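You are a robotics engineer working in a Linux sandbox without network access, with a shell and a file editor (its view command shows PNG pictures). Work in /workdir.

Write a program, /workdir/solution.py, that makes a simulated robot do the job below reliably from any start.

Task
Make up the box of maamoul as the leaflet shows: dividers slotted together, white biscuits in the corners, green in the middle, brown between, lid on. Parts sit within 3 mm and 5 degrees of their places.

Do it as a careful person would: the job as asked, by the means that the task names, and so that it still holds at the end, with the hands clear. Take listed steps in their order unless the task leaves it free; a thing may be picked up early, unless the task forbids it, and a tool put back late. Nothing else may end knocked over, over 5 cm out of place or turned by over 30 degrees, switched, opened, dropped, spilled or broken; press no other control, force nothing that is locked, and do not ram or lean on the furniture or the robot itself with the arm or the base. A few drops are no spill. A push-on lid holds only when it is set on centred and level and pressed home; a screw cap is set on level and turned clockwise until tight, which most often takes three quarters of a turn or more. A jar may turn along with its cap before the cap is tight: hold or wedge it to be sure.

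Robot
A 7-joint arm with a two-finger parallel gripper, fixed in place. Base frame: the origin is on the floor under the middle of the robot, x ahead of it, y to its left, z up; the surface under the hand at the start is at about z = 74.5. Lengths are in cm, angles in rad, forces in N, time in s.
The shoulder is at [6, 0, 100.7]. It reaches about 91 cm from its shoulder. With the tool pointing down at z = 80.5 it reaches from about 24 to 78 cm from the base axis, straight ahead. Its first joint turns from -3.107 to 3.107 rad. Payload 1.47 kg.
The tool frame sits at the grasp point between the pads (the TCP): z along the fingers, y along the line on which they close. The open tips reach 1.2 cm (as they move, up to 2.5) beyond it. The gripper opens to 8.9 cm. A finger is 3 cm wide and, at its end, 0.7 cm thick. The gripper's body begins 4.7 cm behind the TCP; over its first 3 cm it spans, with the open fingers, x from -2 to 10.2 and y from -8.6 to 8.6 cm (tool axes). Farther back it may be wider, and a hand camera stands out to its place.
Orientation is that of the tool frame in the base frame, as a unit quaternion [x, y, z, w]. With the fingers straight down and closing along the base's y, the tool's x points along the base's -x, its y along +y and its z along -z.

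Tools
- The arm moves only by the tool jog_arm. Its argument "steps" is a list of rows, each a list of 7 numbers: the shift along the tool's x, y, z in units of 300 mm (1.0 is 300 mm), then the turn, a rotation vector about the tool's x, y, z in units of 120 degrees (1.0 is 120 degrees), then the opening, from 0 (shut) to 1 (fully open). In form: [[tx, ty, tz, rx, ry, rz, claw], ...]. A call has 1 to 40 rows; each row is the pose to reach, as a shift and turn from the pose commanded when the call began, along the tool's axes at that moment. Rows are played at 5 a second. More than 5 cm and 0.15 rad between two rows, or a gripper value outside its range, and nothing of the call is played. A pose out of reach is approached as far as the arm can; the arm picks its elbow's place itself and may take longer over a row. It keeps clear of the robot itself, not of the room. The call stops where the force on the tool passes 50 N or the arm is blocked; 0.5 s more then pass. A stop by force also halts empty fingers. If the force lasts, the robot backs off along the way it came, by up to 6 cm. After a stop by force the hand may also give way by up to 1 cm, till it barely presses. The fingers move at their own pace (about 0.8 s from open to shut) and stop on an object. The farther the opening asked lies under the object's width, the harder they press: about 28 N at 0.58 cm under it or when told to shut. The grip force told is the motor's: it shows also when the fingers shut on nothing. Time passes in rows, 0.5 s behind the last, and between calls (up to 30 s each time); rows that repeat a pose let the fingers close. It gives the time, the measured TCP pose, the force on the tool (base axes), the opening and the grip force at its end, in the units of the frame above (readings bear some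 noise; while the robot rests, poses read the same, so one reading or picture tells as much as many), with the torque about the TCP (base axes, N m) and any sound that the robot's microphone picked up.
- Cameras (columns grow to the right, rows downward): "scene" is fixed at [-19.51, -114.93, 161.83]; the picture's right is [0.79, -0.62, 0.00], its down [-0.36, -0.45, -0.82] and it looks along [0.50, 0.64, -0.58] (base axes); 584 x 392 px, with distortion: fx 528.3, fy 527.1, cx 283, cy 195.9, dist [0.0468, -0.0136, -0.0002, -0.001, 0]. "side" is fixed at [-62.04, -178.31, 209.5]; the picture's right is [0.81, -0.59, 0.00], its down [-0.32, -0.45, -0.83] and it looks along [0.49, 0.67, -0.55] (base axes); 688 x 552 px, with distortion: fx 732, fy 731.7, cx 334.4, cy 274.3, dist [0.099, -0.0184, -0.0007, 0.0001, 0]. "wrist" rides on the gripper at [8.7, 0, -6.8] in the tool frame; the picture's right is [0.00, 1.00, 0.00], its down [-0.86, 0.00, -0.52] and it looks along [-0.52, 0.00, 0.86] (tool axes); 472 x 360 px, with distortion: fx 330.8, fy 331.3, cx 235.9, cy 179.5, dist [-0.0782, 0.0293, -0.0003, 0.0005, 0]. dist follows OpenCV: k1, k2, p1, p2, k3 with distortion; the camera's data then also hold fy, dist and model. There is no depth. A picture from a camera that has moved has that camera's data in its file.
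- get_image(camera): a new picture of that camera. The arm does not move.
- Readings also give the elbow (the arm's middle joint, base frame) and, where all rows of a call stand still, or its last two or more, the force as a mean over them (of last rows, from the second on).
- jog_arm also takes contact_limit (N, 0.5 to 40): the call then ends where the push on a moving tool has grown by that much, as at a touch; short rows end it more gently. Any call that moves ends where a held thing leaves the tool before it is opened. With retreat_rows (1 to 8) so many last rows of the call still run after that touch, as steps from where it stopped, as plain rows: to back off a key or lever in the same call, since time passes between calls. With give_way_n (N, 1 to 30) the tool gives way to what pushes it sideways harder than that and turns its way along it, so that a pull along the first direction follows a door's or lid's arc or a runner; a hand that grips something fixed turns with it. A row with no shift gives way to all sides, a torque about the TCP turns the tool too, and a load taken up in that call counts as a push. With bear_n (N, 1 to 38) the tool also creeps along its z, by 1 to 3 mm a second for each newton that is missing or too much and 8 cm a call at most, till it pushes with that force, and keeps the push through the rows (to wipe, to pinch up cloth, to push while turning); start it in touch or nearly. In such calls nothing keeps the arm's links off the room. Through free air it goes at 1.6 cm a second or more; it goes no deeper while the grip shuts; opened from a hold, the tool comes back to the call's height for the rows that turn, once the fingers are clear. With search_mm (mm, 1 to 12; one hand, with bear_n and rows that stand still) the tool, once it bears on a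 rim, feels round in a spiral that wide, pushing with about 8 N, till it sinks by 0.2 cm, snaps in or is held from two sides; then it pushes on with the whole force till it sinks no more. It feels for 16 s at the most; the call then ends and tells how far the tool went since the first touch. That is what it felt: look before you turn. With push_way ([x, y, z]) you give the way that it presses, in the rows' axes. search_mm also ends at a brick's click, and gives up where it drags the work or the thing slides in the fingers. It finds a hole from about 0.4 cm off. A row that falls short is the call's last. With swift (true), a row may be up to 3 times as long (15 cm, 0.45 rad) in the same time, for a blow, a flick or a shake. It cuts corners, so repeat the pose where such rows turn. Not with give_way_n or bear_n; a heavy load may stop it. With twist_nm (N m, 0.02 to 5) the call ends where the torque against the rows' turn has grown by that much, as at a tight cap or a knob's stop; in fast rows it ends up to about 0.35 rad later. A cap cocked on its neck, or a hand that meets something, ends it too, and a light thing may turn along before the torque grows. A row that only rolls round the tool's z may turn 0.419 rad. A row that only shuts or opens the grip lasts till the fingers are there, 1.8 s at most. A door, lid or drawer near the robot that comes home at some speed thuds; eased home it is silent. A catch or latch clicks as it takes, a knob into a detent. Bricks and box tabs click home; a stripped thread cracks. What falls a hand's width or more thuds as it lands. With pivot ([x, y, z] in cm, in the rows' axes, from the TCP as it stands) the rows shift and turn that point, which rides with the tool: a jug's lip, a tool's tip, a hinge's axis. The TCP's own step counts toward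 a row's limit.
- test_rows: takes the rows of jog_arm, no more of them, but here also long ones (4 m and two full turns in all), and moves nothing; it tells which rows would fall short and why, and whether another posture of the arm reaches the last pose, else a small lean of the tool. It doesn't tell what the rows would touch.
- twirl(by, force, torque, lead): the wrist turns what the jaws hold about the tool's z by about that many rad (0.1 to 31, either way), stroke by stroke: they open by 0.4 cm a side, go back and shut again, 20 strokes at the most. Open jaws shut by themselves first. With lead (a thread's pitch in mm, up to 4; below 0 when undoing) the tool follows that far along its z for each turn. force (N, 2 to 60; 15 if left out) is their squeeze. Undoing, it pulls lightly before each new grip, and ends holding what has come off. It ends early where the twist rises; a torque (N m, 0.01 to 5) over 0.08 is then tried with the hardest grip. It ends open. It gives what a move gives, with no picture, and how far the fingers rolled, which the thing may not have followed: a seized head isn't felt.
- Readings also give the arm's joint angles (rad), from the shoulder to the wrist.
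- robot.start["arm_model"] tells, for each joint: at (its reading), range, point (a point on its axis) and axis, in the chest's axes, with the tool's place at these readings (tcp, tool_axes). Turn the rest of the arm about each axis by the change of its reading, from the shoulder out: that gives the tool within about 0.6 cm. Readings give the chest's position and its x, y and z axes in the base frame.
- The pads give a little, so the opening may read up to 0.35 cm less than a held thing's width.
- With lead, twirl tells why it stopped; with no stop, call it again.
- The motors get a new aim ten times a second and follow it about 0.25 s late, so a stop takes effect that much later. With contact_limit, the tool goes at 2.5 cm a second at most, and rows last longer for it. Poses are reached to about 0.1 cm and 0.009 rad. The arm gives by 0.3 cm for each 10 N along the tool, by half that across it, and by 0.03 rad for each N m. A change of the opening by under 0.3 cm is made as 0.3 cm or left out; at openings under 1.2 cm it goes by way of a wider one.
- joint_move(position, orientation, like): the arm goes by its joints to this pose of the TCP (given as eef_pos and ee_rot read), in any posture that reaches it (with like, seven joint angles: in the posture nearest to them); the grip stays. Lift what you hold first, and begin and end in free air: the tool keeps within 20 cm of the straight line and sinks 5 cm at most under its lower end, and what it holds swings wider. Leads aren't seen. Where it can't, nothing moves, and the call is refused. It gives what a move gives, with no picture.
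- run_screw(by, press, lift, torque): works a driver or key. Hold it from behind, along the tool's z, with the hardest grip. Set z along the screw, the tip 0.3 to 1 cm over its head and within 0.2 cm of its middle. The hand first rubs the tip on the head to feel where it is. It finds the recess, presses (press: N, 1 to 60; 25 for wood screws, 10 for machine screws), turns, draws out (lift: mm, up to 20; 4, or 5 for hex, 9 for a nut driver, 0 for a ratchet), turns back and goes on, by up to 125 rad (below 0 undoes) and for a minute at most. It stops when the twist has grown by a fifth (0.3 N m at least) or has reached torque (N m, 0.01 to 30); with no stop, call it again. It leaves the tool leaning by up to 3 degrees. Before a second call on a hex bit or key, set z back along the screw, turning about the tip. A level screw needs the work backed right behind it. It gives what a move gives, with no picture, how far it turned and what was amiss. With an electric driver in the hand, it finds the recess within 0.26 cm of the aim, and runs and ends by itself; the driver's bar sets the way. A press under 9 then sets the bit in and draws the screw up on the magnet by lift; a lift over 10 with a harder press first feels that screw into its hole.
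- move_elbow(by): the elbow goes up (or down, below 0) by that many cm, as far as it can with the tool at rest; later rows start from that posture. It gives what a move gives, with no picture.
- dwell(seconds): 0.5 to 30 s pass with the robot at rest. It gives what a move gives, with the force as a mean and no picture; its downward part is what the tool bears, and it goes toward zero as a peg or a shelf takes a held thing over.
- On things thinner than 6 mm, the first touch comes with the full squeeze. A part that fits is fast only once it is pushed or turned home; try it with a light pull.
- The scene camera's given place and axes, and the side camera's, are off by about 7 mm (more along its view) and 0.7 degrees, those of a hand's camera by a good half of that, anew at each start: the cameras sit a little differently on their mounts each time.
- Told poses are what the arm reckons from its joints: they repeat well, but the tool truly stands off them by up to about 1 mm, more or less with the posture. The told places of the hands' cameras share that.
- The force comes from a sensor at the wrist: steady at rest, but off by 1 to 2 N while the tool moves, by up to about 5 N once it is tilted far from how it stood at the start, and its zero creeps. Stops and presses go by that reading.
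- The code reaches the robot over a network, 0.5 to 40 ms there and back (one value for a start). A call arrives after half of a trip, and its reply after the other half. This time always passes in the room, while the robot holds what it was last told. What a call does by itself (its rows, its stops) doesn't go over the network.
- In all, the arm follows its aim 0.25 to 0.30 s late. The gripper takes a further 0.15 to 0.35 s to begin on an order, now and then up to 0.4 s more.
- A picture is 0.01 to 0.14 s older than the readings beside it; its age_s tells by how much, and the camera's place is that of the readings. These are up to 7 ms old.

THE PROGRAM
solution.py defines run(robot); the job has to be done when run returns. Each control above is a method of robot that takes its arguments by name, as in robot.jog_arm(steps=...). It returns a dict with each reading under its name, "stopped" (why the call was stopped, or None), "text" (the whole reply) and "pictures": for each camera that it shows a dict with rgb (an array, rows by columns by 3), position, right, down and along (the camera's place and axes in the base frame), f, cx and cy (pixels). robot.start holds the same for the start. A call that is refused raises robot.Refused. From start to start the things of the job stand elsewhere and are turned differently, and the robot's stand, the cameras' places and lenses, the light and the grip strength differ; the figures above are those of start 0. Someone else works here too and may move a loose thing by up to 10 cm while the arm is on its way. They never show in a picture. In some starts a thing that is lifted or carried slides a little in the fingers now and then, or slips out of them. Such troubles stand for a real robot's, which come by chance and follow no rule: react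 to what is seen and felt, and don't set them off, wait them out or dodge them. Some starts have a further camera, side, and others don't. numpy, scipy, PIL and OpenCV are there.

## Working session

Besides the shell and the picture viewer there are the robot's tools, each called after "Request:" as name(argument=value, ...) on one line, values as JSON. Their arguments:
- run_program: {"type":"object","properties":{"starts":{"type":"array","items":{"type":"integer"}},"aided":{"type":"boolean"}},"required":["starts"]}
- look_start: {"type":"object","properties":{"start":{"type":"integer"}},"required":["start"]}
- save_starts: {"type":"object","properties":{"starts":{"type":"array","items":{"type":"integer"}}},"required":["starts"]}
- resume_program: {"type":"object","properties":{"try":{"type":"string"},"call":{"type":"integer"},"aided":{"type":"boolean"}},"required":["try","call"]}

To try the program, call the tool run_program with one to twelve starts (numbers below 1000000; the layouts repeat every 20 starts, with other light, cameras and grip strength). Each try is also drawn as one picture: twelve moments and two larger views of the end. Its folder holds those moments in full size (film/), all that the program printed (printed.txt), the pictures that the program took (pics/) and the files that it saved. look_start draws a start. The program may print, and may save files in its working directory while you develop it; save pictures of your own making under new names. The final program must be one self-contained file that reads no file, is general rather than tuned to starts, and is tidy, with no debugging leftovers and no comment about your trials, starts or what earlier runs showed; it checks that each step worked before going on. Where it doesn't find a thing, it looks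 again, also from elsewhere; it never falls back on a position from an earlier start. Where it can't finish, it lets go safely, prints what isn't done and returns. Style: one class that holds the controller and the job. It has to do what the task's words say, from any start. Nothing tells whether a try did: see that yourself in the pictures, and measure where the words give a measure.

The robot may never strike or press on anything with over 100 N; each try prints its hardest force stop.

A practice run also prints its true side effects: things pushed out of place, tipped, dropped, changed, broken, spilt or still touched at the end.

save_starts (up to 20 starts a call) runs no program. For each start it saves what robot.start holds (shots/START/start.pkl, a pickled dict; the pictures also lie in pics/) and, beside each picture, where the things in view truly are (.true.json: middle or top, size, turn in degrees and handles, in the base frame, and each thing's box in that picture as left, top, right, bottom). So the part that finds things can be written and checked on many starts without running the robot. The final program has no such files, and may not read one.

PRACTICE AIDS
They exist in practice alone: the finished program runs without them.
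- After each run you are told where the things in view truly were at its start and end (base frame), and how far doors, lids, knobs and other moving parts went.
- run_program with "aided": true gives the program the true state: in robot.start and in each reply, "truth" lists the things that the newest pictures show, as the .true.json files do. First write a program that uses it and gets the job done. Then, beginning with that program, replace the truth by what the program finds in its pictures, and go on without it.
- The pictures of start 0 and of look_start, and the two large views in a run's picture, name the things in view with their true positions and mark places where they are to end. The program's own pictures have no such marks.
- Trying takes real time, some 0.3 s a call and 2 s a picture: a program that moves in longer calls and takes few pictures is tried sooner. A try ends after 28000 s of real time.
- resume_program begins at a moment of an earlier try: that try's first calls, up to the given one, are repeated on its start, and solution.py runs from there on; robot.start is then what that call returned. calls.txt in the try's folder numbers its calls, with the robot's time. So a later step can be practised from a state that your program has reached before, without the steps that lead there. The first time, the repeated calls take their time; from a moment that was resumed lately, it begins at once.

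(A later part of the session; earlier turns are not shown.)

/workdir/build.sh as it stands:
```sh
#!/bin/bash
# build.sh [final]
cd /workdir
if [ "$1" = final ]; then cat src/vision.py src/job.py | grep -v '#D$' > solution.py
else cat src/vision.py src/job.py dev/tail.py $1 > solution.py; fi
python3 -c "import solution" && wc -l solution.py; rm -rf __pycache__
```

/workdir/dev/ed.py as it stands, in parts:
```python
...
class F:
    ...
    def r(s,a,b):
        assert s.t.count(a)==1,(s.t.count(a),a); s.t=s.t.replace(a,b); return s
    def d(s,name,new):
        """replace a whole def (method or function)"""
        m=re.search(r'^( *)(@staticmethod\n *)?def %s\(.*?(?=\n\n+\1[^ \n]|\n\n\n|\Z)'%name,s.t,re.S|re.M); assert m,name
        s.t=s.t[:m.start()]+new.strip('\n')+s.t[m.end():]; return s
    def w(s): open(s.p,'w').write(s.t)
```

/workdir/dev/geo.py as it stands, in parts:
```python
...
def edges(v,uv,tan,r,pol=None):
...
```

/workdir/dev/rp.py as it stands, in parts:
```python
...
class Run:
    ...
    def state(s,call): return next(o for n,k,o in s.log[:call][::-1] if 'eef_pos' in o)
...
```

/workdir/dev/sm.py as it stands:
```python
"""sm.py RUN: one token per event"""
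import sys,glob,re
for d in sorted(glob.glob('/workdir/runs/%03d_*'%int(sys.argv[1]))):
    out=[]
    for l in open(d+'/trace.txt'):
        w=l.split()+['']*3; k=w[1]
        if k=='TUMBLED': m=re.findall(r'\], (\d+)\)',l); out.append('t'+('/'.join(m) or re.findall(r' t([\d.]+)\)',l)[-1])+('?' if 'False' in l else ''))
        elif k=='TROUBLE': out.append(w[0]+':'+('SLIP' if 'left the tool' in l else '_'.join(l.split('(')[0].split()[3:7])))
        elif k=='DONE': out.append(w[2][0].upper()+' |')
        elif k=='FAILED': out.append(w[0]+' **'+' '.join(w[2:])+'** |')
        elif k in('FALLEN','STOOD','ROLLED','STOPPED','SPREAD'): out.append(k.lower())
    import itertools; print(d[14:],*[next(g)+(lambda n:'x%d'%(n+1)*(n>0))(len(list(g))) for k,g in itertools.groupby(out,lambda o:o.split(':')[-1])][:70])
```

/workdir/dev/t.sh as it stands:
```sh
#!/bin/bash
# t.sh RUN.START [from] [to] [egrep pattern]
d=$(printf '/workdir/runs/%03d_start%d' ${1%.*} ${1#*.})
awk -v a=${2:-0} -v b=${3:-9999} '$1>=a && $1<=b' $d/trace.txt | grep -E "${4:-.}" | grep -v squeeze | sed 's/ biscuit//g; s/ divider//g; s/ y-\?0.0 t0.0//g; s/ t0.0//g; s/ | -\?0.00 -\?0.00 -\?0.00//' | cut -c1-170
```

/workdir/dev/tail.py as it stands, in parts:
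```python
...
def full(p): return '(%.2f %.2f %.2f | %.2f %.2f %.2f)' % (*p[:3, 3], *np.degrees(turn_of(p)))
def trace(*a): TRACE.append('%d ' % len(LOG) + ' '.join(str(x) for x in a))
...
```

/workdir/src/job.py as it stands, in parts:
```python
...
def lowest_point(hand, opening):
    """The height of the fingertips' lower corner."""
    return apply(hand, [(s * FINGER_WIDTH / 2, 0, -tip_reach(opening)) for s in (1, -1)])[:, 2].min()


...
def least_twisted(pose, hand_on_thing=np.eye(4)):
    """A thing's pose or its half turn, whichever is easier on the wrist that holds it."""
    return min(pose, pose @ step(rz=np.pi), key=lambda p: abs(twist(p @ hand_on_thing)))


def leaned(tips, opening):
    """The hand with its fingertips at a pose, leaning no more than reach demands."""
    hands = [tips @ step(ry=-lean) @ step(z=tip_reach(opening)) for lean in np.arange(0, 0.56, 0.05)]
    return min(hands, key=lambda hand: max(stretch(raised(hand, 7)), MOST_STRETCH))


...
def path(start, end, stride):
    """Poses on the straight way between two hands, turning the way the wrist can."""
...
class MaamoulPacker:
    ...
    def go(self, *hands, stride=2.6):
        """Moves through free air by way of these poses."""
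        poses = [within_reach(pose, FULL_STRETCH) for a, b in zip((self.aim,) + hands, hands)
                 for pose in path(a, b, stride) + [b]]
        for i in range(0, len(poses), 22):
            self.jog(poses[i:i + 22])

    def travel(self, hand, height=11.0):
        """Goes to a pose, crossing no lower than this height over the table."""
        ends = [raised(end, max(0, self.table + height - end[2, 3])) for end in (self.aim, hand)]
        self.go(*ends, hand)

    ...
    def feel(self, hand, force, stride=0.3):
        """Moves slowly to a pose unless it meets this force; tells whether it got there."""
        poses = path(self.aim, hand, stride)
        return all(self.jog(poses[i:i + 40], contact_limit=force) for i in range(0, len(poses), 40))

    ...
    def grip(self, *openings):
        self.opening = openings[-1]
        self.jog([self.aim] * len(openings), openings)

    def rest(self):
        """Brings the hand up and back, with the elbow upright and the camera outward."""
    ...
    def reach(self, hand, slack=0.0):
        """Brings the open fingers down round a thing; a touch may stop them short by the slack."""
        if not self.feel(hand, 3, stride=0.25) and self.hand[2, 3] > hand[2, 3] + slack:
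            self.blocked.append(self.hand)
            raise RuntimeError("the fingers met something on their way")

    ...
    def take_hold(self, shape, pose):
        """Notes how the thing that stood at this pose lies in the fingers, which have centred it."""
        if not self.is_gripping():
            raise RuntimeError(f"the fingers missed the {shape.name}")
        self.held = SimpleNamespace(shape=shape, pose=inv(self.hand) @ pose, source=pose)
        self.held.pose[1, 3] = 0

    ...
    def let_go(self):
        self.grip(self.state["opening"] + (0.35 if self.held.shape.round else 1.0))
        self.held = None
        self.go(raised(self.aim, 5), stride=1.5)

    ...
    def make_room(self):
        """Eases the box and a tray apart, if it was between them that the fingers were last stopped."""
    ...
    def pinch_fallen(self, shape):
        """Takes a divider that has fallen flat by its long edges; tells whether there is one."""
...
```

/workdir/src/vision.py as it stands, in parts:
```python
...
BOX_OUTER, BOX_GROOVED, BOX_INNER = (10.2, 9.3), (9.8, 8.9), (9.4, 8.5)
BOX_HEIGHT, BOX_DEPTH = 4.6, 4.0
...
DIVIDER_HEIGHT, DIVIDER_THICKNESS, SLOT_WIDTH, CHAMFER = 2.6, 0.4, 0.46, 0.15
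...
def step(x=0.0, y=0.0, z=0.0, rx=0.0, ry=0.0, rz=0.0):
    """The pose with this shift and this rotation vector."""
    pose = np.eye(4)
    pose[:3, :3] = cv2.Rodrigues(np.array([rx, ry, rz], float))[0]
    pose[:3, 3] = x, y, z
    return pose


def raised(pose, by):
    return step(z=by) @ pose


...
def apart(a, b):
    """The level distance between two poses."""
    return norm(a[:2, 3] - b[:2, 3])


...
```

View /workdir/v/s.png

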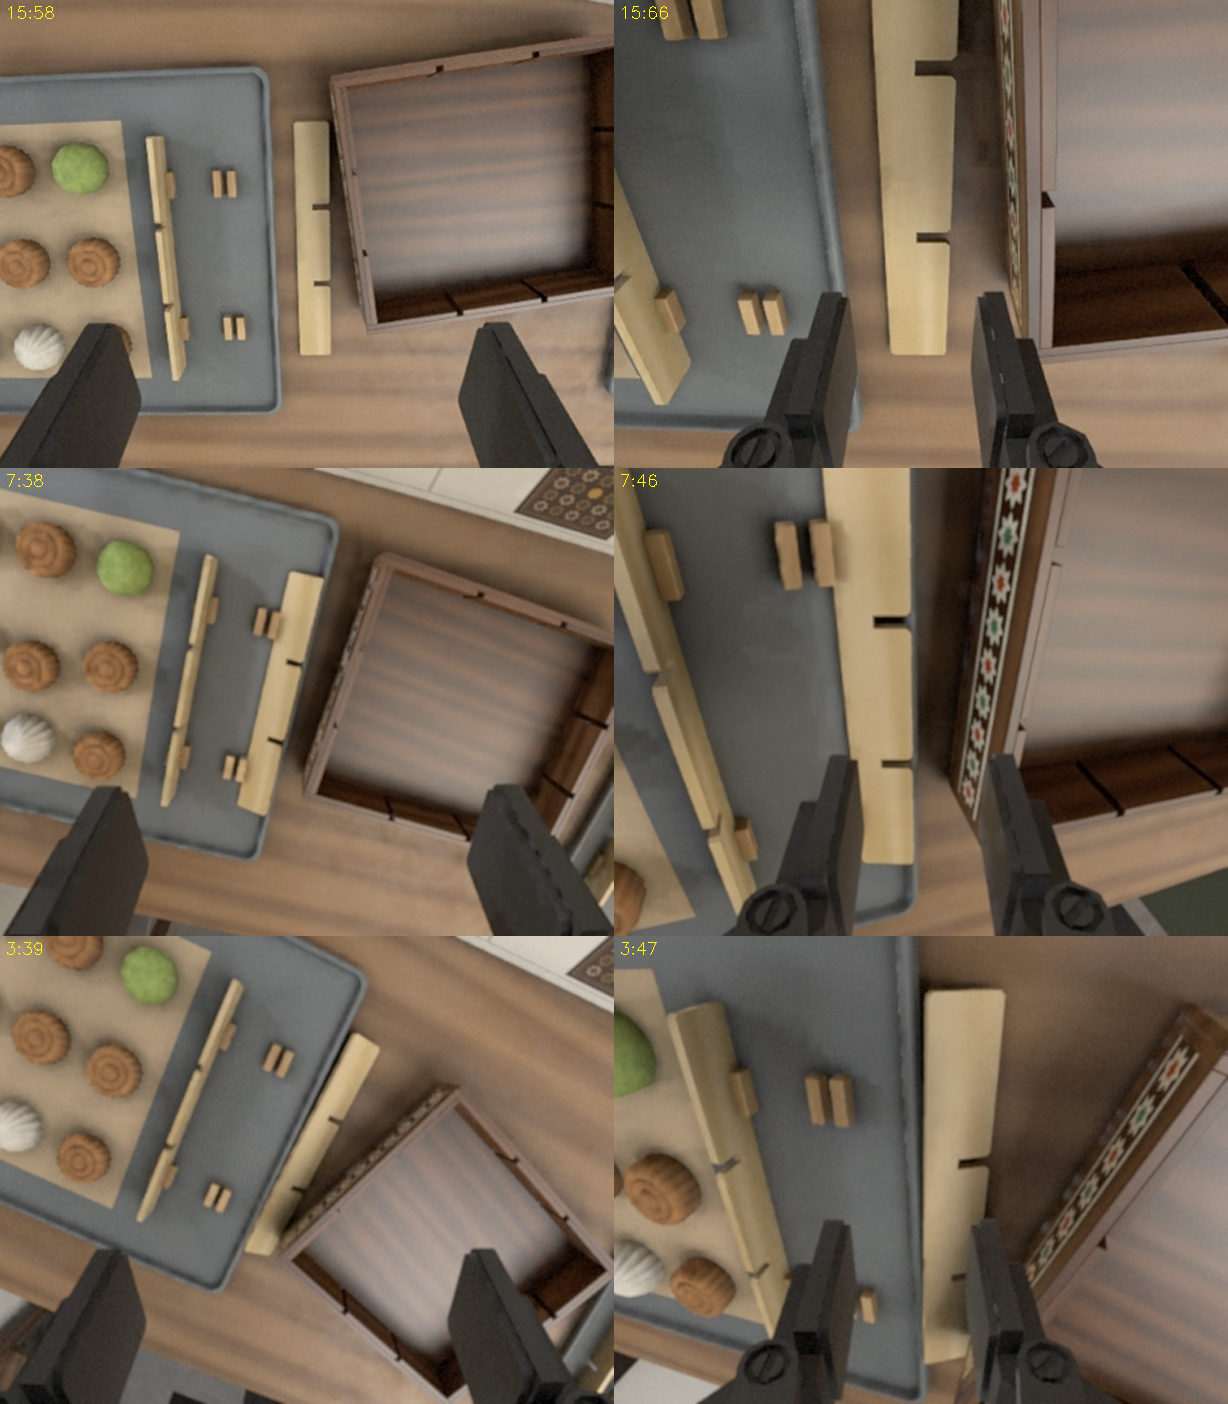

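```bash
cd /workdir; bash dev/t.sh 29.7 30 125 'FALLEN|SPREAD|TROUBLE|PINCHED|ROLL|REST|STOOD'; echo; bash dev/t.sh 29.3 30 140 'FALLEN|SPREAD|TROUBLE|PINCHED|ROLL|REST|STOOD'; echo;  bash dev/t.sh 29.12 240 340 'FALLEN|SPREAD|TROUBLE|PINCHED|ROLL|REST|STOOD'
```

```text
31 TROUBLE left the tool (52.80 10.56 84.04 y28.3 t12.9) [0.1, 0.3, -0.2]
46 FALLEN (49.93 13.30 75.85 | -0.15 24.95 178.18) (0.00 0.00 1.85 | 0.00 0.00 180.00) [0.84, 0.84, 0.86, 0.82, 0.86, 0.91]
49 PINCHED (0.16 -0.28 0.61 | -0.16 -0.14 0.06) 0.0 [-0.6, 0.3, 1.3]
49 TROUBLE the fingers missed the long (50.08 13.70 78.29 y-0.0 t16.1) [-0.6, 0.3, 1.3]
63 FALLEN (50.14 13.71 75.85 | 0.12 -25.05 -177.95) (0.00 -0.00 1.85 | 0.00 -0.00 180.00) [0.82, 0.86, 0.86, 0.84, 0.85, 0.88]
66 PINCHED (0.32 -0.31 0.63 | -0.19 -0.48 -0.14) 0.0 [-0.1, -1.7, 10.9]
66 TROUBLE the fingers missed the long (50.45 14.10 78.31 y0.2 t16.2) [-0.1, -1.7, 10.9]
67 TROUBLE stopped in row 3: the held thing left the tool; the commanded pose is now the measured one (50.20 14.10 82.63 y0.2 t15.9) [-0.1, 0.0, -0.3]
81 FALLEN (50.35 14.20 75.82 | -0.01 -25.31 -177.67) (0.00 0.00 1.85 | -0.00 0.00 180.00) [0.84, 0.85, 0.86, 0.84, 0.88, 0.87]
84 PINCHED (0.24 -0.32 0.69 | -0.22 -0.48 0.09) 0.0 [-0.3, 0.2, 1.0]
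84 TROUBLE the fingers missed the long (50.59 14.60 78.35 y0.6 t16.4) [-0.3, 0.2, 1.0]
98 FALLEN (50.56 14.74 75.83 | 0.24 -25.03 -177.48) (0.00 0.00 1.85 | 0.00 0.00 180.00) [0.84, 0.83, 0.84, 0.83, 0.87, 0.88]
101 PINCHED (0.36 -0.25 0.71 | 0.18 -0.42 -0.02) 0.0 [0.1, 0.5, 0.2]
101 TROUBLE the fingers missed the long (50.91 15.21 78.36 y0.7 t15.9) [0.1, 0.5, 0.2]
115 FALLEN (50.78 15.34 75.82 | 0.26 -25.11 -177.03) (0.00 -0.00 1.85 | -0.00 -0.00 180.00) [0.85, 0.8, 0.83, 0.84, 0.87, 0.89]
118 PINCHED (0.04 0.01 0.33 | 0.04 -0.41 0.01) 2.52 [-0.3, 1.6, 3.6]
120 TROUBLE stopped in row 15: the held thing left the tool; the commanded pose is now the measured one (58.23 4.86 83.18 y-48.8 t0.7) [0.3, 0.0, 0.2]

31 TROUBLE left the tool (50.98 18.18 84.02 y28.8 t12.7) [0.0, -0.2, -0.7]
47 FALLEN (50.06 20.22 75.45 | 0.15 -32.46 175.37) (-3.00 -0.07 1.81 | -0.00 -3.24 179.97) [0.86, 0.84, 0.81, 0.75, 0.73, 0.92]
48 TROUBLE the fingers met something on their way (53.08 19.58 78.43 y-2.0 t18.3) [0.3, 0.5, 0.8]
54 SPREAD (-0.05 -0.02 1.27 | -0.11 -0.02 0.10) 4.21 [0.0, -0.2, -0.1]
68 FALLEN (50.06 20.27 75.31 | 0.44 -23.05 177.95) (-3.00 0.00 1.85 | 0.00 -0.00 180.00) [0.9, 0.91, 0.9, 0.77, 0.73, 0.95]
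69 TROUBLE the fingers met something on their way (53.04 19.81 77.86 y-0.6 t14.5) [0.0, 0.6, 2.0]
75 SPREAD (-0.02 0.03 0.52 | -0.23 -0.04 -0.23) 4.1 [0.8, -1.6, -0.3]
89 FALLEN (50.04 20.38 75.06 | -0.02 3.54 -179.84) (-1.00 0.00 1.85 | 0.00 -0.00 180.00) [0.9, 0.9, 0.91, 0.78, 0.75, 0.94]
92 PINCHED (0.04 0.06 0.43 | -0.19 -0.01 -0.13) 0.0 [0.0, -1.2, 3.9]
92 TROUBLE the fingers missed the long (51.08 20.36 77.33 y-0.0 t2.1) [0.0, -1.2, 3.9]
93 TROUBLE stopped in row 3: the held thing left the tool; the commanded pose is now the measured one (50.92 20.35 81.71 y0.1 t2.2) [-0.4, -0.1, -0.1]
107 FALLEN (50.02 21.46 75.02 | -0.20 4.47 -179.21) (0.00 0.00 1.85 | -0.00 0.00 180.00) [0.92, 0.91, 0.91, 0.91, 0.82, 0.92]
108 TROUBLE the fingers met something on their way (50.01 21.48 78.02 y1.0 t3.0) [-0.4, 0.5, 0.4]
114 SPREAD (-0.01 0.01 0.53 | 0.43 0.19 0.17) 4.18 [-0.6, -1.2, 0.3]
128 FALLEN (50.02 21.48 75.05 | -0.03 4.24 -179.22) (0.00 0.00 1.85 | 0.00 0.00 180.00) [0.93, 0.94, 0.93, 0.91, 0.81, 0.93]
131 PINCHED (0.02 -0.04 0.21 | 0.16 -0.02 -0.04) 2.56 [-0.8, -1.7, 4.0]
134 RESTING (-0.03 0.08 0.18 | 0.20 0.11 0.40) 2.56 [-0.3, 0.1, 0.8]
135 ROLL 0.1 2.56 [-1.7, 0.7, 6.2] [-0.04, 0.03, -0.1]  [18.61, 0.51, 127.6]
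136 ROLL 0.2 0.0 [-0.1, 0.3, 2.2] [0.05, -0.01, 0.0] stopped in row 1: the force on the tool passed its [17.8, 0.41, 127.99]
137 TROUBLE stopped in row 3: the held thing left the tool; the commanded pose is now the measured one (54.66 10.64 83.23 y-63.6 t10.6) [-0.1, -0.1, -0.4]

242 TROUBLE left the tool (59.04 19.43 84.05 y37.2 t12.1) [-0.2, 0.4, -0.1]
256 FALLEN (61.74 17.40 75.02 | -2.11 -0.57 30.40) (0.00 0.00 1.85) [0.95, 0.91, 0.92, 0.92, 0.94, 0.95]
257 TROUBLE the fingers met something on their way (61.68 17.49 78.10 y30.5 t2.2) [-0.2, 0.8, 0.2]
271 FALLEN (61.74 17.41 75.01 | -1.83 -0.49 30.40) (2.00 -0.00 1.85) [0.95, 0.93, 0.91, 0.92, 0.93, 0.95]
272 TROUBLE the fingers met something on their way (63.40 18.55 78.11 y30.6 t2.5) [-0.1, 0.8, 0.6]
286 FALLEN (61.74 17.40 75.00 | -1.98 -0.52 30.43) (-3.00 -0.00 1.85) [0.95, 0.92, 0.91, 0.91, 0.94, 0.96]
287 TROUBLE the fingers met something on their way (59.11 15.90 78.09 y30.3 t2.1) [-0.2, 0.2, 0.6]
293 SPREAD (-0.03 0.07 0.49 | 0.07 0.47 0.02) 4.16 [-1.4, 1.6, -0.4]
307 FALLEN (61.74 17.41 74.99 | -1.25 -0.27 30.37) (-3.00 -0.00 1.85) [0.96, 0.95, 0.94, 0.94, 0.95, 0.97]
310 PINCHED (0.13 0.17 0.48 | 0.18 -0.13 0.22) 0.0 [-1.3, 2.7, 6.9]
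310 TROUBLE the fingers missed the short (59.16 16.15 77.32 y30.6 t1.1) [-1.3, 2.7, 6.9]
311 TROUBLE stopped in row 3: the held thing left the tool; the commanded pose is now the measured one (59.03 15.92 81.61 y30.4 t1.1) [0.2, 0.5, -0.2]
325 FALLEN (62.20 16.56 75.03 | -2.04 -0.58 31.24) (-2.00 0.00 1.85) [0.95, 0.95, 0.92, 0.92, 0.94, 0.96]
326 TROUBLE the fingers met something on their way (60.53 15.59 78.09 y31.6 t2.6) [0.0, 0.8, 0.7]
```

```bash
cd /workdir && for r in 021 027 028 029; do for d in runs/${r}_*; do grep -H -A1 -E '^[0-9]+ FALLEN' $d/trace.txt | grep -E 'FALLEN|PINCHED|TROUBLE' | sed 's#runs/##; s#/trace.txt##; s/\[.*//' | paste - - | awk '{$1=$1};1' | sed -E 's/[0-9]+_start[0-9]+-[0-9]+ //; s/the fingers met something on their way/MET/' | cut -c1-190; done; done | grep PINCHED
```

```text
021_start12:38 FALLEN (45.26 30.43 78.20 | -22.56 16.19 -166.32) (-1.00 -0.00 1.65 | 0.00 0.00 180.00) PINCHED (-0.01 0.00 -0.04 | -0.19 -0.12 -0.03) 2.6
021_start12:90 FALLEN (39.11 34.07 78.52 | -23.98 18.51 171.35) (2.00 0.00 1.65 | -0.00 0.00 180.00) PINCHED (0.04 -0.06 0.01 | -0.44 -0.06 -0.03) 2.6
021_start12:141 FALLEN (53.78 24.60 79.64 | 5.59 2.23 43.03) (0.00 0.00 1.65 | -0.00 0.00 -0.00) PINCHED (0.00 0.02 0.02 | -0.05 0.39 -0.08) 2.6
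027_start0:114 FALLEN (47.11 -39.46 75.94 | 21.06 -1.43 -7.66) (0.00 0.18 1.52 | -6.82 -0.00 0.00) PINCHED (0.21 0.28 1.43 | -0.20 -0.43 0.05) 0.84
027_start0:135 FALLEN (52.61 -27.99 79.64 | 2.79 1.16 45.38) (0.00 0.00 1.65 | 0.00 0.00 -0.00) PINCHED (0.03 0.14 0.03 | 0.51 -0.06 0.30) 2.59
027_start0:187 FALLEN (46.64 -39.38 76.03 | 24.82 -1.79 -7.66) (0.00 0.26 1.44 | -10.33 -0.00 0.00) PINCHED (0.08 0.17 1.46 | -0.36 0.03 0.04) 0.89
027_start0:208 FALLEN (52.40 -27.64 79.70 | 3.82 1.51 45.24) (0.00 -0.00 1.65 | 0.00 0.00 0.00) PINCHED (0.01 0.03 0.02 | 0.32 0.00 -0.19) 2.59
027_start10:76 FALLEN (37.73 52.84 76.19 | 4.76 -6.41 -148.40) (0.00 0.00 1.65 | 0.00 -0.00 180.00) PINCHED (-0.03 -0.01 -0.00 | -0.03 0.10 0.07) 2.55
027_start15:76 FALLEN (36.46 39.27 75.67 | 5.34 -14.72 -136.48) (0.00 -0.00 1.65 | -0.00 -0.00 180.00) PINCHED (0.00 -0.15 0.57 | -0.16 -0.06 0.18) 0.0
027_start15:86 FALLEN (37.24 38.56 75.37 | -1.14 1.64 -134.31) (0.00 -0.00 1.65 | 0.00 -0.00 180.00) PINCHED (-0.04 0.04 0.53 | 0.15 -0.16 -0.14) 2.59
027_start7:39 FALLEN (50.12 12.83 76.01 | -0.58 -22.77 -175.66) (0.00 0.02 1.64 | 0.00 0.93 180.00) PINCHED (-0.02 -0.08 0.36 | -0.18 0.10 -0.22) 2.6
027_start7:92 FALLEN (49.58 15.67 76.31 | -0.40 5.44 -166.02) (0.00 -0.00 1.65 | 0.00 -0.00 180.00) PINCHED (0.01 0.01 0.03 | 0.09 0.29 0.01) 2.6
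028_start15:69 FALLEN (42.41 34.91 74.87 | -0.64 0.96 -133.35) (4.00 0.00 1.65 | 0.00 -0.00 180.00) PINCHED (-0.03 0.05 0.59 | 0.53 -0.03 0.13) 2.55
028_start3:40 FALLEN (50.89 20.32 78.16 | -17.83 -11.12 -158.00) (0.00 -0.00 1.65 | 0.00 0.00 180.00) PINCHED (-0.02 -0.02 0.03 | 0.20 0.07 0.05) 2.56
028_start3:96 FALLEN (49.16 27.03 75.94 | -1.37 -7.51 -177.00) (0.00 0.00 1.65 | 0.00 0.00 180.00) PINCHED (0.07 0.00 0.41 | -0.19 -0.10 0.37) 0.4
028_start3:108 FALLEN (49.18 28.04 75.96 | 15.99 0.42 2.65) (-0.00 0.10 1.58 | -3.45 -0.00 -0.00) PINCHED (-0.15 -0.06 0.42 | -0.14 0.25 0.07) 0.0
028_start3:118 FALLEN (49.44 27.65 75.49 | 2.77 0.17 1.61) (0.00 0.00 1.65 | 0.00 -0.00 -0.00) PINCHED (-0.12 -0.01 0.51 | 0.09 0.29 0.11) 2.56
028_start3:187 FALLEN (46.16 -7.39 75.02 | 0.68 -0.10 -0.48) (-4.00 -0.00 1.65 | -0.00 0.00 -0.00) PINCHED (-0.01 0.02 0.38 | -0.22 0.44 -0.10) 2.59
028_start7:39 FALLEN (50.45 13.34 75.90 | -0.40 24.72 178.25) (0.00 0.04 1.62 | 0.00 2.17 179.99) PINCHED (0.17 -0.24 0.86 | -0.18 0.02 0.05) 0.0
028_start7:49 FALLEN (50.68 13.93 75.85 | 0.20 -24.29 -178.11) (0.00 0.03 1.63 | 0.00 1.83 179.99) PINCHED (0.21 -0.26 0.91 | -0.23 -0.10 -0.02) 0.0
028_start7:59 FALLEN (50.87 14.50 75.85 | 0.37 -24.42 -177.90) (-0.00 0.03 1.63 | 0.00 1.86 179.99) PINCHED (0.19 -0.18 0.82 | -0.14 -0.08 -0.22) 0.0
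028_start7:69 FALLEN (50.95 14.80 75.89 | 0.28 -24.63 -177.70) (0.00 0.04 1.62 | 0.00 1.98 179.99) PINCHED (0.23 -0.25 0.85 | -0.41 -0.05 -0.03) 0.0
028_start7:79 FALLEN (51.11 15.35 75.83 | 0.14 -24.16 -177.68) (0.00 0.02 1.63 | 0.00 1.10 180.00) PINCHED (0.24 -0.24 0.87 | -0.27 -0.17 0.21) 0.0
028_start7:89 FALLEN (51.32 15.88 75.89 | 0.39 -24.67 -177.43) (0.00 0.04 1.62 | 0.00 2.20 179.99) PINCHED (0.23 -0.38 0.81 | -0.39 -0.40 -0.35) 0.0
029_start12:46 FALLEN (39.20 35.60 76.24 | -1.81 5.12 -144.04) (1.00 0.00 1.85 | -0.00 -0.00 180.00) PINCHED (0.02 0.05 0.01 | 0.17 0.08 0.26) 2.6
029_start12:187 FALLEN (59.88 18.46 75.02 | -0.36 -0.13 43.68) (-0.00 0.00 1.85 | 0.00 0.00 -0.00) PINCHED (0.02 0.06 0.18 | 0.27 0.03 -0.14) 2.6
029_start12:307 FALLEN (61.74 17.41 74.99 | -1.25 -0.27 30.37) (-3.00 -0.00 1.85 | -0.00 0.00 -0.00) PINCHED (0.13 0.17 0.48 | 0.18 -0.13 0.22) 0.0
029_start3:89 FALLEN (50.04 20.38 75.06 | -0.02 3.54 -179.84) (-1.00 0.00 1.85 | 0.00 -0.00 180.00) PINCHED (0.04 0.06 0.43 | -0.19 -0.01 -0.13) 0.0
029_start3:128 FALLEN (50.02 21.48 75.05 | -0.03 4.24 -179.22) (0.00 0.00 1.85 | 0.00 0.00 180.00) PINCHED (0.02 -0.04 0.21 | 0.16 -0.02 -0.04) 2.56
029_start7:46 FALLEN (49.93 13.30 75.85 | -0.15 24.95 178.18) (0.00 0.00 1.85 | 0.00 0.00 180.00) PINCHED (0.16 -0.28 0.61 | -0.16 -0.14 0.06) 0.0
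029_start7:63 FALLEN (50.14 13.71 75.85 | 0.12 -25.05 -177.95) (0.00 -0.00 1.85 | 0.00 -0.00 180.00) PINCHED (0.32 -0.31 0.63 | -0.19 -0.48 -0.14) 0.0
029_start7:81 FALLEN (50.35 14.20 75.82 | -0.01 -25.31 -177.67) (0.00 0.00 1.85 | -0.00 0.00 180.00) PINCHED (0.24 -0.32 0.69 | -0.22 -0.48 0.09) 0.0
029_start7:98 FALLEN (50.56 14.74 75.83 | 0.24 -25.03 -177.48) (0.00 0.00 1.85 | 0.00 0.00 180.00) PINCHED (0.36 -0.25 0.71 | 0.18 -0.42 -0.02) 0.0
029_start7:115 FALLEN (50.78 15.34 75.82 | 0.26 -25.11 -177.03) (0.00 -0.00 1.85 | -0.00 -0.00 180.00) PINCHED (0.04 0.01 0.33 | 0.04 -0.41 0.01) 2.52
```

```bash
cd /workdir && cat dev/ed.py && python3 - <<'E'
import sys; sys.path.insert(0,'dev')
from ed import F
f=F('src/job.py')
f.d('make_room','''    def make_room(self, place):
        """Spreads the fingers at a place beside the box, which eases box and tray apart."""
        x, y, _ = (inv(self.box) @ place)[:3, 3]
        if abs(x) > BOX_OUTER[0]:
            x = np.copysign(max(abs(x), BOX_OUTER[0] + 2.5), x)
            hand = leaned(least_twisted(self.box @ step(x, y, -BOX_HEIGHT, rz=np.pi / 2)), 0)
            self.opening = 0.0
            self.travel(raised(hand, BOX_HEIGHT + 0.5))
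            self.feel(hand, 3, stride=0.2)
            self.go(raised(self.aim, 0.1))
            self.grip(*np.linspace(0.6, 5.2, 9))
            trace("SPREAD", full(inv(hand) @ self.hand), self.state["opening"], self.state["force"])  #D
            self.grip(3.0)

    def pinch(self, shape, face, hand):
        """Takes a divider that lies flat by its long edges."""
        self.reach(hand, 0.7)
        self.go(hand)
        self.grip(0.0)
        trace("PINCHED", full(inv(hand) @ self.hand), self.state["opening"], self.state["force"])  #D
        if self.state["opening"] < 2:
            self.grip(self.state["opening"] + 1)
            raise RuntimeError("the fingers missed the fallen divider's edges")
        self.take_hold(shape, face)
''')
f.r('''    def pinch_fallen(self, shape):
        """Takes a divider that has fallen flat by its long edges; tells whether there is one."""''','''    def lift_fallen(self, shape, has_room=False):
        """Lifts a divider that has fallen flat; tells whether there is one."""''')
f.r('''        self.opening = DIVIDER_HEIGHT + 0.8
        tips = least_twisted(face)''','''        self.opening = DIVIDER_HEIGHT + 0.7
        tips = least_twisted(face)''')
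f.r('np.clip(slope, -0.3, 0.3)','np.clip(slope, -0.15, 0.15)')
f.r('''        grasp = inv(face) @ hand
''','''        if face[2, 3] - abs(slope) < self.table + 0.65 and not has_room:
            self.make_room(hand)
            return self.lift_fallen(shape, has_room=True)
        grasp = inv(face) @ hand
''')
f.r('''        self.reach(face @ grasp, 0.5)
        self.go(face @ grasp)
        self.grip(0.0)
        trace("PINCHED", full(inv(face @ grasp) @ self.hand), self.state["opening"], self.state["force"])  #D
        self.take_hold(shape, face @ step(rx=-askew * np.sign(grasp[0, 0])))
        if self.state["opening"] < 2:
            self.let_go()
            raise RuntimeError("the fallen divider has turned in the fingers")
''','''        self.pinch(shape, face @ step(rx=-askew * np.sign(grasp[0, 0])), face @ grasp)
''')
f.r('''        self.feel(raised(hand, -0.7), 5, stride=0.2)
        edge = rest @ step(y=-DIVIDER_HEIGHT / 2)
        trace("RESTING", full(inv(hand) @ self.hand), self.state["opening"], self.state["force"])  #D
''','''        self.feel(raised(hand, -0.7), 3, stride=0.2)
        trace("RESTING", full(inv(hand) @ self.hand), self.state["opening"], self.state["force"])  #D
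        self.grip(DIVIDER_HEIGHT + 0.7)
        hand = raised(hand, rest[2, 3] - 0.7 - lowest_point(hand, self.opening))
        self.pinch(self.held.shape, rest, hand)
        edge = rest @ step(y=-DIVIDER_HEIGHT / 2)
''')
f.r('''        The rim keeps it flat while the hand rolls over, until the fingers snap onto its faces.
''','''        It is laid there and pinched deeper.  Then the rim keeps it flat while the hand
        rolls over, until the fingers snap onto its faces.
''')
f.r('''        if self.blocked:
            self.make_room()
        if (self.mishaps or shape.name in self.upset) and self.pinch_fallen(shape):''','''        if (self.mishaps or shape.name in self.upset) and self.lift_fallen(shape):''')
f.w()
E
./build.sh dev/x10.py
```

```text
import re
class F:
    def __init__(s,p): s.p=p; s.t=open(p).read()
    def r(s,a,b):
        assert s.t.count(a)==1,(s.t.count(a),a); s.t=s.t.replace(a,b); return s
    def d(s,name,new):
        """replace a whole def (method or function)"""
        m=re.search(r'^( *)(@staticmethod\n *)?def %s\(.*?(?=\n\n+\1[^ \n]|\n\n\n|\Z)'%name,s.t,re.S|re.M); assert m,name
        s.t=s.t[:m.start()]+new.strip('\n')+s.t[m.end():]; return s
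    def w(s): open(s.p,'w').write(s.t)
1373 solution.py
```

Request:
run_program(starts=[3,7,12,15], aided=true)

```text
start 3: the program ran to its end; ended at 689 s after 341 calls; force stops 0; side effects: none; picture: runs/030_start3/film.png
truly, at the start (base frame, cm): inlaid box middle [47.4, 6.6, 76.8], turned -109.0 degrees; long divider middle [49.5, 30.2, 76.3], turned 0.0 degrees; short divider middle [45.9, -12.9, 76.3], turned 5.0 degrees; long divider middle [49.5, 25.4, 76.3], turned 0.0 degrees; short divider middle [46.3, -17.5, 76.3], turned 5.0 degrees; walnut maamoul middle [42.0, 48.4, 76.3], turned -90.0 degrees; walnut maamoul middle [42.0, 42.4, 76.3], turned -53.0 degrees; walnut maamoul middle [49.5, 48.4, 76.3], turned -16.0 degrees; walnut maamoul middle [57.0, 48.4, 76.3], turned 21.0 degrees; date maamoul middle [42.0, 36.4, 76.0], turned -90.0 degrees; date maamoul middle [49.5, 42.4, 76.0], turned -53.0 degrees; date maamoul middle [49.5, 36.4, 76.0], turned -16.0 degrees; date maamoul middle [57.0, 42.4, 76.0], turned 21.0 degrees; pistachio maamoul middle [57.0, 36.4, 76.1], turned -90.0 degrees; inlaid box lid middle [47.4, -30.0, 76.6], turned 5.0 degrees; divider tray middle [47.0, -25.0, 75.1], turned -85.0 degrees
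truly, at the end (base frame, cm): inlaid box middle [47.7, 6.8, 76.8], turned -109.0 degrees; long divider middle [44.9, 7.7, 76.4], turned 71.0 degrees; short divider middle [46.6, 3.7, 76.4], turned 161.0 degrees; long divider middle [50.4, 5.8, 76.4], turned 71.0 degrees; short divider middle [48.8, 9.8, 76.4], turned 161.0 degrees; walnut maamoul middle [42.0, 48.4, 76.3], turned -90.0 degrees; walnut maamoul middle [42.0, 42.4, 76.3], turned -53.0 degrees; walnut maamoul middle [49.5, 48.4, 76.3], turned -16.0 degrees; walnut maamoul middle [57.0, 48.4, 76.3], turned 21.0 degrees; date maamoul middle [42.0, 36.4, 76.0], turned -90.0 degrees; date maamoul middle [49.5, 42.4, 76.0], turned -53.0 degrees; date maamoul middle [49.5, 36.4, 76.0], turned -16.0 degrees; date maamoul middle [57.0, 42.4, 76.0], turned 21.0 degrees; pistachio maamoul middle [57.0, 36.4, 76.1], turned -90.0 degrees; inlaid box lid middle [47.7, 6.8, 80.1], turned 71.0 degrees

start 7: the program ran to its end; ended at 692 s after 341 calls; force stops 0; side effects: none; picture: runs/030_start7/film.png
truly, at the start (base frame, cm): inlaid box middle [52.3, -0.9, 76.8], turned -94.0 degrees; long divider middle [49.5, 20.2, 76.3], turned 0.0 degrees; short divider middle [47.6, -19.3, 76.3], turned -6.0 degrees; long divider middle [49.5, 15.4, 76.3], turned 0.0 degrees; short divider middle [47.2, -23.9, 76.3], turned -6.0 degrees; walnut maamoul middle [42.0, 38.4, 76.3], turned -90.0 degrees; walnut maamoul middle [42.0, 32.4, 76.3], turned -53.0 degrees; walnut maamoul middle [49.5, 38.4, 76.3], turned -16.0 degrees; walnut maamoul middle [57.0, 38.4, 76.3], turned 21.0 degrees; date maamoul middle [42.0, 26.4, 76.0], turned -90.0 degrees; date maamoul middle [48.1, 32.6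, 76.0], turned 1.0 degrees; date maamoul middle [49.5, 26.4, 76.0], turned -16.0 degrees; date maamoul middle [57.0, 32.4, 76.0], turned 21.0 degrees; pistachio maamoul middle [57.0, 26.4, 76.1], turned -90.0 degrees; inlaid box lid middle [45.9, -36.4, 76.6], turned -6.0 degrees; maamoul tray middle [49.5, 27.2, 75.1], turned -90.0 degrees
truly, at the end (base frame, cm): inlaid box middle [52.4, 0.7, 76.8], turned -95.0 degrees; long divider middle [49.5, 1.0, 76.4], turned 85.0 degrees; short divider middle [52.2, -2.4, 76.4], turned -5.0 degrees; long divider middle [55.3, 0.5, 76.4], turned 85.0 degrees; short divider middle [52.7, 3.9, 76.4], turned -5.0 degrees; walnut maamoul middle [41.8, 39.6, 76.3], turned -89.0 degrees; walnut maamoul middle [41.9, 33.6, 76.3], turned -52.0 degrees; walnut maamoul middle [49.3, 39.7, 76.3], turned -15.0 degrees; walnut maamoul middle [56.8, 39.8, 76.3], turned 22.0 degrees; date maamoul middle [41.9, 27.6, 76.0], turned -89.0 degrees; date maamoul middle [48.0, 33.9, 76.0], turned 2.0 degrees; date maamoul middle [49.4, 27.7, 76.0], turned -15.0 degrees; date maamoul middle [56.9, 33.8, 76.0], turned 22.0 degrees; pistachio maamoul middle [56.9, 27.8, 76.1], turned -89.0 degrees; inlaid box lid middle [52.4, 0.8, 80.1], turned 85.0 degrees; maamoul box leaflet middle [76.7, 6.3, 87.8], turned -90.0 degrees

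start 12: the program ran to its end; ended at 693 s after 348 calls; force stops 1, the hardest at 50 N; side effects: none; picture: runs/030_start12/film.png
truly, at the start (base frame, cm): inlaid box middle [51.1, 27.4, 76.8], turned -47.0 degrees; long divider middle [33.4, 41.1, 76.3], turned 46.0 degrees; short divider middle [64.8, 13.2, 76.3], turned 31.0 degrees; long divider middle [36.9, 37.8, 76.3], turned 46.0 degrees; short divider middle [67.1, 9.3, 76.3], turned 31.0 degrees; walnut maamoul middle [15.2, 48.5, 76.3], turned -44.0 degrees; walnut maamoul middle [19.5, 44.3, 76.3], turned -7.0 degrees; walnut maamoul middle [20.4, 53.9, 76.3], turned 30.0 degrees; walnut maamoul middle [25.6, 59.2, 76.3], turned 67.0 degrees; date maamoul middle [23.7, 40.1, 76.0], turned -44.0 degrees; date maamoul middle [24.7, 49.7, 76.0], turned -7.0 degrees; date maamoul middle [29.0, 45.5, 76.0], turned 30.0 degrees; date maamoul middle [29.9, 55.0, 76.0], turned 67.0 degrees; pistachio maamoul middle [34.2, 50.8, 76.1], turned -44.0 degrees; inlaid box lid middle [73.6, -1.5, 76.6], turned 31.0 degrees; maamoul tray middle [28.4, 46.0, 75.1], turned -44.0 degrees
truly, at the end (base frame, cm): inlaid box middle [51.3, 27.6, 76.8], turned -46.0 degrees; long divider middle [49.2, 25.6, 76.4], turned -46.0 degrees; short divider middle [53.5, 25.3, 76.4], turned 44.0 degrees; long divider middle [53.4, 29.6, 76.4], turned -46.0 degrees; short divider middle [49.1, 29.9, 76.4], turned 44.0 degrees; walnut maamoul middle [15.2, 48.5, 76.3], turned -44.0 degrees; walnut maamoul middle [19.5, 44.3, 76.3], turned -7.0 degrees; walnut maamoul middle [20.4, 53.9, 76.3], turned 30.0 degrees; walnut maamoul middle [25.6, 59.2, 76.3], turned 67.0 degrees; date maamoul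 middle [23.8, 40.1, 76.0], turned -44.0 degrees; date maamoul middle [24.7, 49.7, 76.0], turned -7.0 degrees; date maamoul middle [29.0, 45.5, 76.0], turned 30.0 degrees; date maamoul middle [29.9, 55.0, 76.0], turned 67.0 degrees; pistachio maamoul middle [34.2, 50.8, 76.1], turned -44.0 degrees; inlaid box lid middle [51.3, 27.5, 80.1], turned 134.0 degrees

start 15: the program ran to its end; ended at 671 s after 335 calls; force stops 0; side effects: none; picture: runs/030_start15/film.png
truly, at the start (base frame, cm): inlaid box middle [54.1, 29.1, 76.8], turned -38.0 degrees; long divider middle [34.5, 41.1, 76.3], turned 46.0 degrees; short divider middle [63.1, 13.3, 76.3], turned 44.0 degrees; long divider middle [38.0, 37.8, 76.3], turned 46.0 degrees; short divider middle [66.4, 10.0, 76.3], turned 44.0 degrees; walnut maamoul middle [16.2, 48.4, 76.3], turned -44.0 degrees; walnut maamoul middle [20.5, 44.2, 76.3], turned -7.0 degrees; walnut maamoul middle [21.4, 53.8, 76.3], turned 30.0 degrees; walnut maamoul middle [26.6, 59.2, 76.3], turned 67.0 degrees; date maamoul middle [24.9, 40.0, 76.0], turned -44.0 degrees; date maamoul middle [25.7, 49.6, 76.0], turned -7.0 degrees; date maamoul middle [30.1, 45.4, 76.0], turned 30.0 degrees; date maamoul middle [30.9, 55.0, 76.0], turned 67.0 degrees; pistachio maamoul middle [35.3, 50.8, 76.1], turned -44.0 degrees; inlaid box lid middle [75.1, 1.0, 76.6], turned 44.0 degrees; maamoul tray middle [29.5, 46.0, 75.1], turned -44.0 degrees
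truly, at the end (base frame, cm): inlaid box middle [55.2, 28.7, 76.8], turned -36.0 degrees; long divider middle [53.5, 26.4, 76.4], turned 144.0 degrees; short divider middle [57.8, 26.9, 76.4], turned 55.0 degrees; long divider middle [56.9, 31.1, 76.4], turned 144.0 degrees; short divider middle [52.6, 30.6, 76.4], turned 55.0 degrees; walnut maamoul middle [14.8, 49.9, 76.3], turned -45.0 degrees; walnut maamoul middle [19.1, 45.7, 76.3], turned -8.0 degrees; walnut maamoul middle [20.1, 55.2, 76.3], turned 29.0 degrees; walnut maamoul middle [25.3, 60.6, 76.3], turned 66.0 degrees; date maamoul middle [23.3, 41.5, 76.0], turned -45.0 degrees; date maamoul middle [24.3, 51.0, 76.0], turned -8.0 degrees; date maamoul middle [28.6, 46.8, 76.0], turned 29.0 degrees; date maamoul middle [29.6, 56.3, 76.0], turned 66.0 degrees; pistachio maamoul middle [33.9, 52.1, 76.1], turned -45.0 degrees; inlaid box lid middle [55.2, 28.8, 80.1], turned 145.0 degrees
```

```bash
cd /workdir; rm -rf keep/src_030; cp -r src keep/src_030; ./build.sh final; python3 dev/sm.py 30 | cut -c1-420; for s in 3 7 12 15; do bash dev/t.sh 30.$s 0 999 'ROLL' | awk '{print $3, $4}' | tr '\n' ';' | sed 's/0.1 2/\n0.1 2/g'; done
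```

```text
1283 solution.py
030_start12 32:SLIP fallen stood L | 104:SLIP fallen stood L | 167:SLIP spread fallen stood S | 256:SLIP spread fallen stood S | 331:SLIP X |
030_start15 31:SLIP spread fallen stood L | 122:SLIP fallen stood L | 186:SLIP fallen stood S | 258:SLIP fallen stood S | 317:SLIP X |
030_start3 31:SLIP fallen stood L | 106:SLIP fallen stood L | 169:SLIP spread fallen stood S | 261:SLIP fallen stood S | 324:SLIP X |
030_start7 31:SLIP L | 85:SLIP fallen 103:fingers_missed_the_fallen fallen 121:fingers_missed_the_fallen fallen stood L | 184:SLIP spread fallen stood S | 273:SLIP S | 324:SLIP X |

0.1 2.59;0.2 2.56;0.3 2.52;0.4 2.45;0.5 0.36;
0.1 2.59;0.2 2.56;0.3 2.52;0.4 2.45;0.5 0.36;
0.1 2.59;0.2 2.56;0.3 2.52;0.4 2.45;0.5 0.36;
0.1 2.59;0.2 2.56;0.3 2.52;0.4 2.45;0.5 0.36;
0.1 2.6;0.2 2.6;0.3 2.52;0.4 2.44;0.5 0.36;
0.1 2.6;0.2 2.6;0.3 2.52;0.4 2.44;0.5 0.36;
0.1 2.6;0.2 2.6;0.3 2.53;0.4 2.44;0.5 0.37;
0.1 2.6;0.2 2.6;0.3 2.53;0.4 2.44;0.5 0.37;
0.1 2.6;0.2 2.6;0.3 2.53;0.4 2.44;0.5 0.37;
0.1 2.6;0.2 2.6;0.3 2.53;0.4 2.44;0.5 0.37;
0.1 2.59;0.2 2.59;0.3 2.52;0.4 2.45;0.5 0.35;
0.1 2.59;0.2 2.59;0.3 2.52;0.4 2.45;0.5 0.35;
0.1 2.59;0.2 2.59;0.3 2.52;0.4 2.45;0.5 0.35;
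0.1 2.59;0.2 2.59;0.3 2.52;0.4 2.45;0.5 0.35;
```

View /workdir/runs/030_start15/film.png

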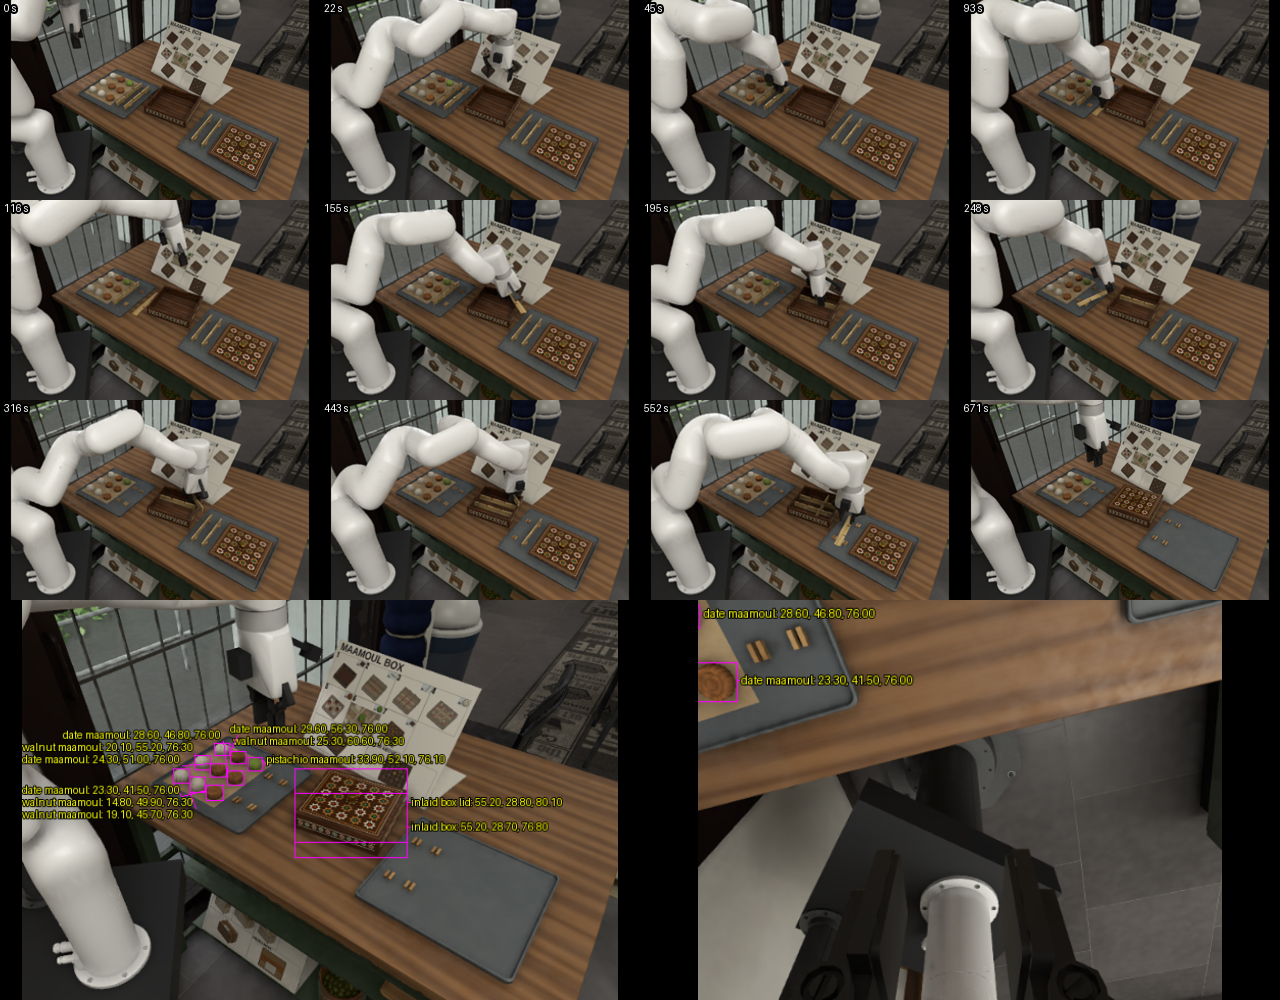

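```bash
cd /workdir && ./build.sh final && grep -nE 'trace|#D|LOG|truth|open\(|pickle|brief' solution.py; python3 -m pyflakes solution.py 2>&1 | head; awk 'length>105' solution.py | wc -l; cp solution.py keep/solution_031.py; cat dev/chk.py
```

```text
1283 solution.py
python3.13: No module named pyflakes
1
"""stdin lines: start boxx boxy yaw  then x y of: 4 dividers, 4 white, 4 brown, green, lid"""
import sys,numpy as np
P=[[2.9j,-2.9j,3.2,-3.2]]*4+[[a*6.4+b*5.8j for a in(1,-1) for b in(1,-1)]]*4+[[6.4,-6.4,5.8j,-5.8j]]*4+[[0],[0]]
for l in sys.stdin:
    v=list(map(float,l.split())); z=(np.array(v[4::2])+1j*np.array(v[5::2])-v[1]-1j*v[2])*np.exp(-1j*np.radians(v[3]))
    e=[min(abs(p-np.array(q))) for p,q in zip(z,P)]; assert len(e)==14
    cells={q[int(np.argmin(abs(p-np.array(q))))] for p,q in zip(z[:13],P)}
    print(int(v[0]),'distinct places',len(cells),'worst mm: dividers %.1f biscuits %.1f lid %.1f'%(10*max(e[:4]),10*max(e[4:13]),10*e[13]))
```

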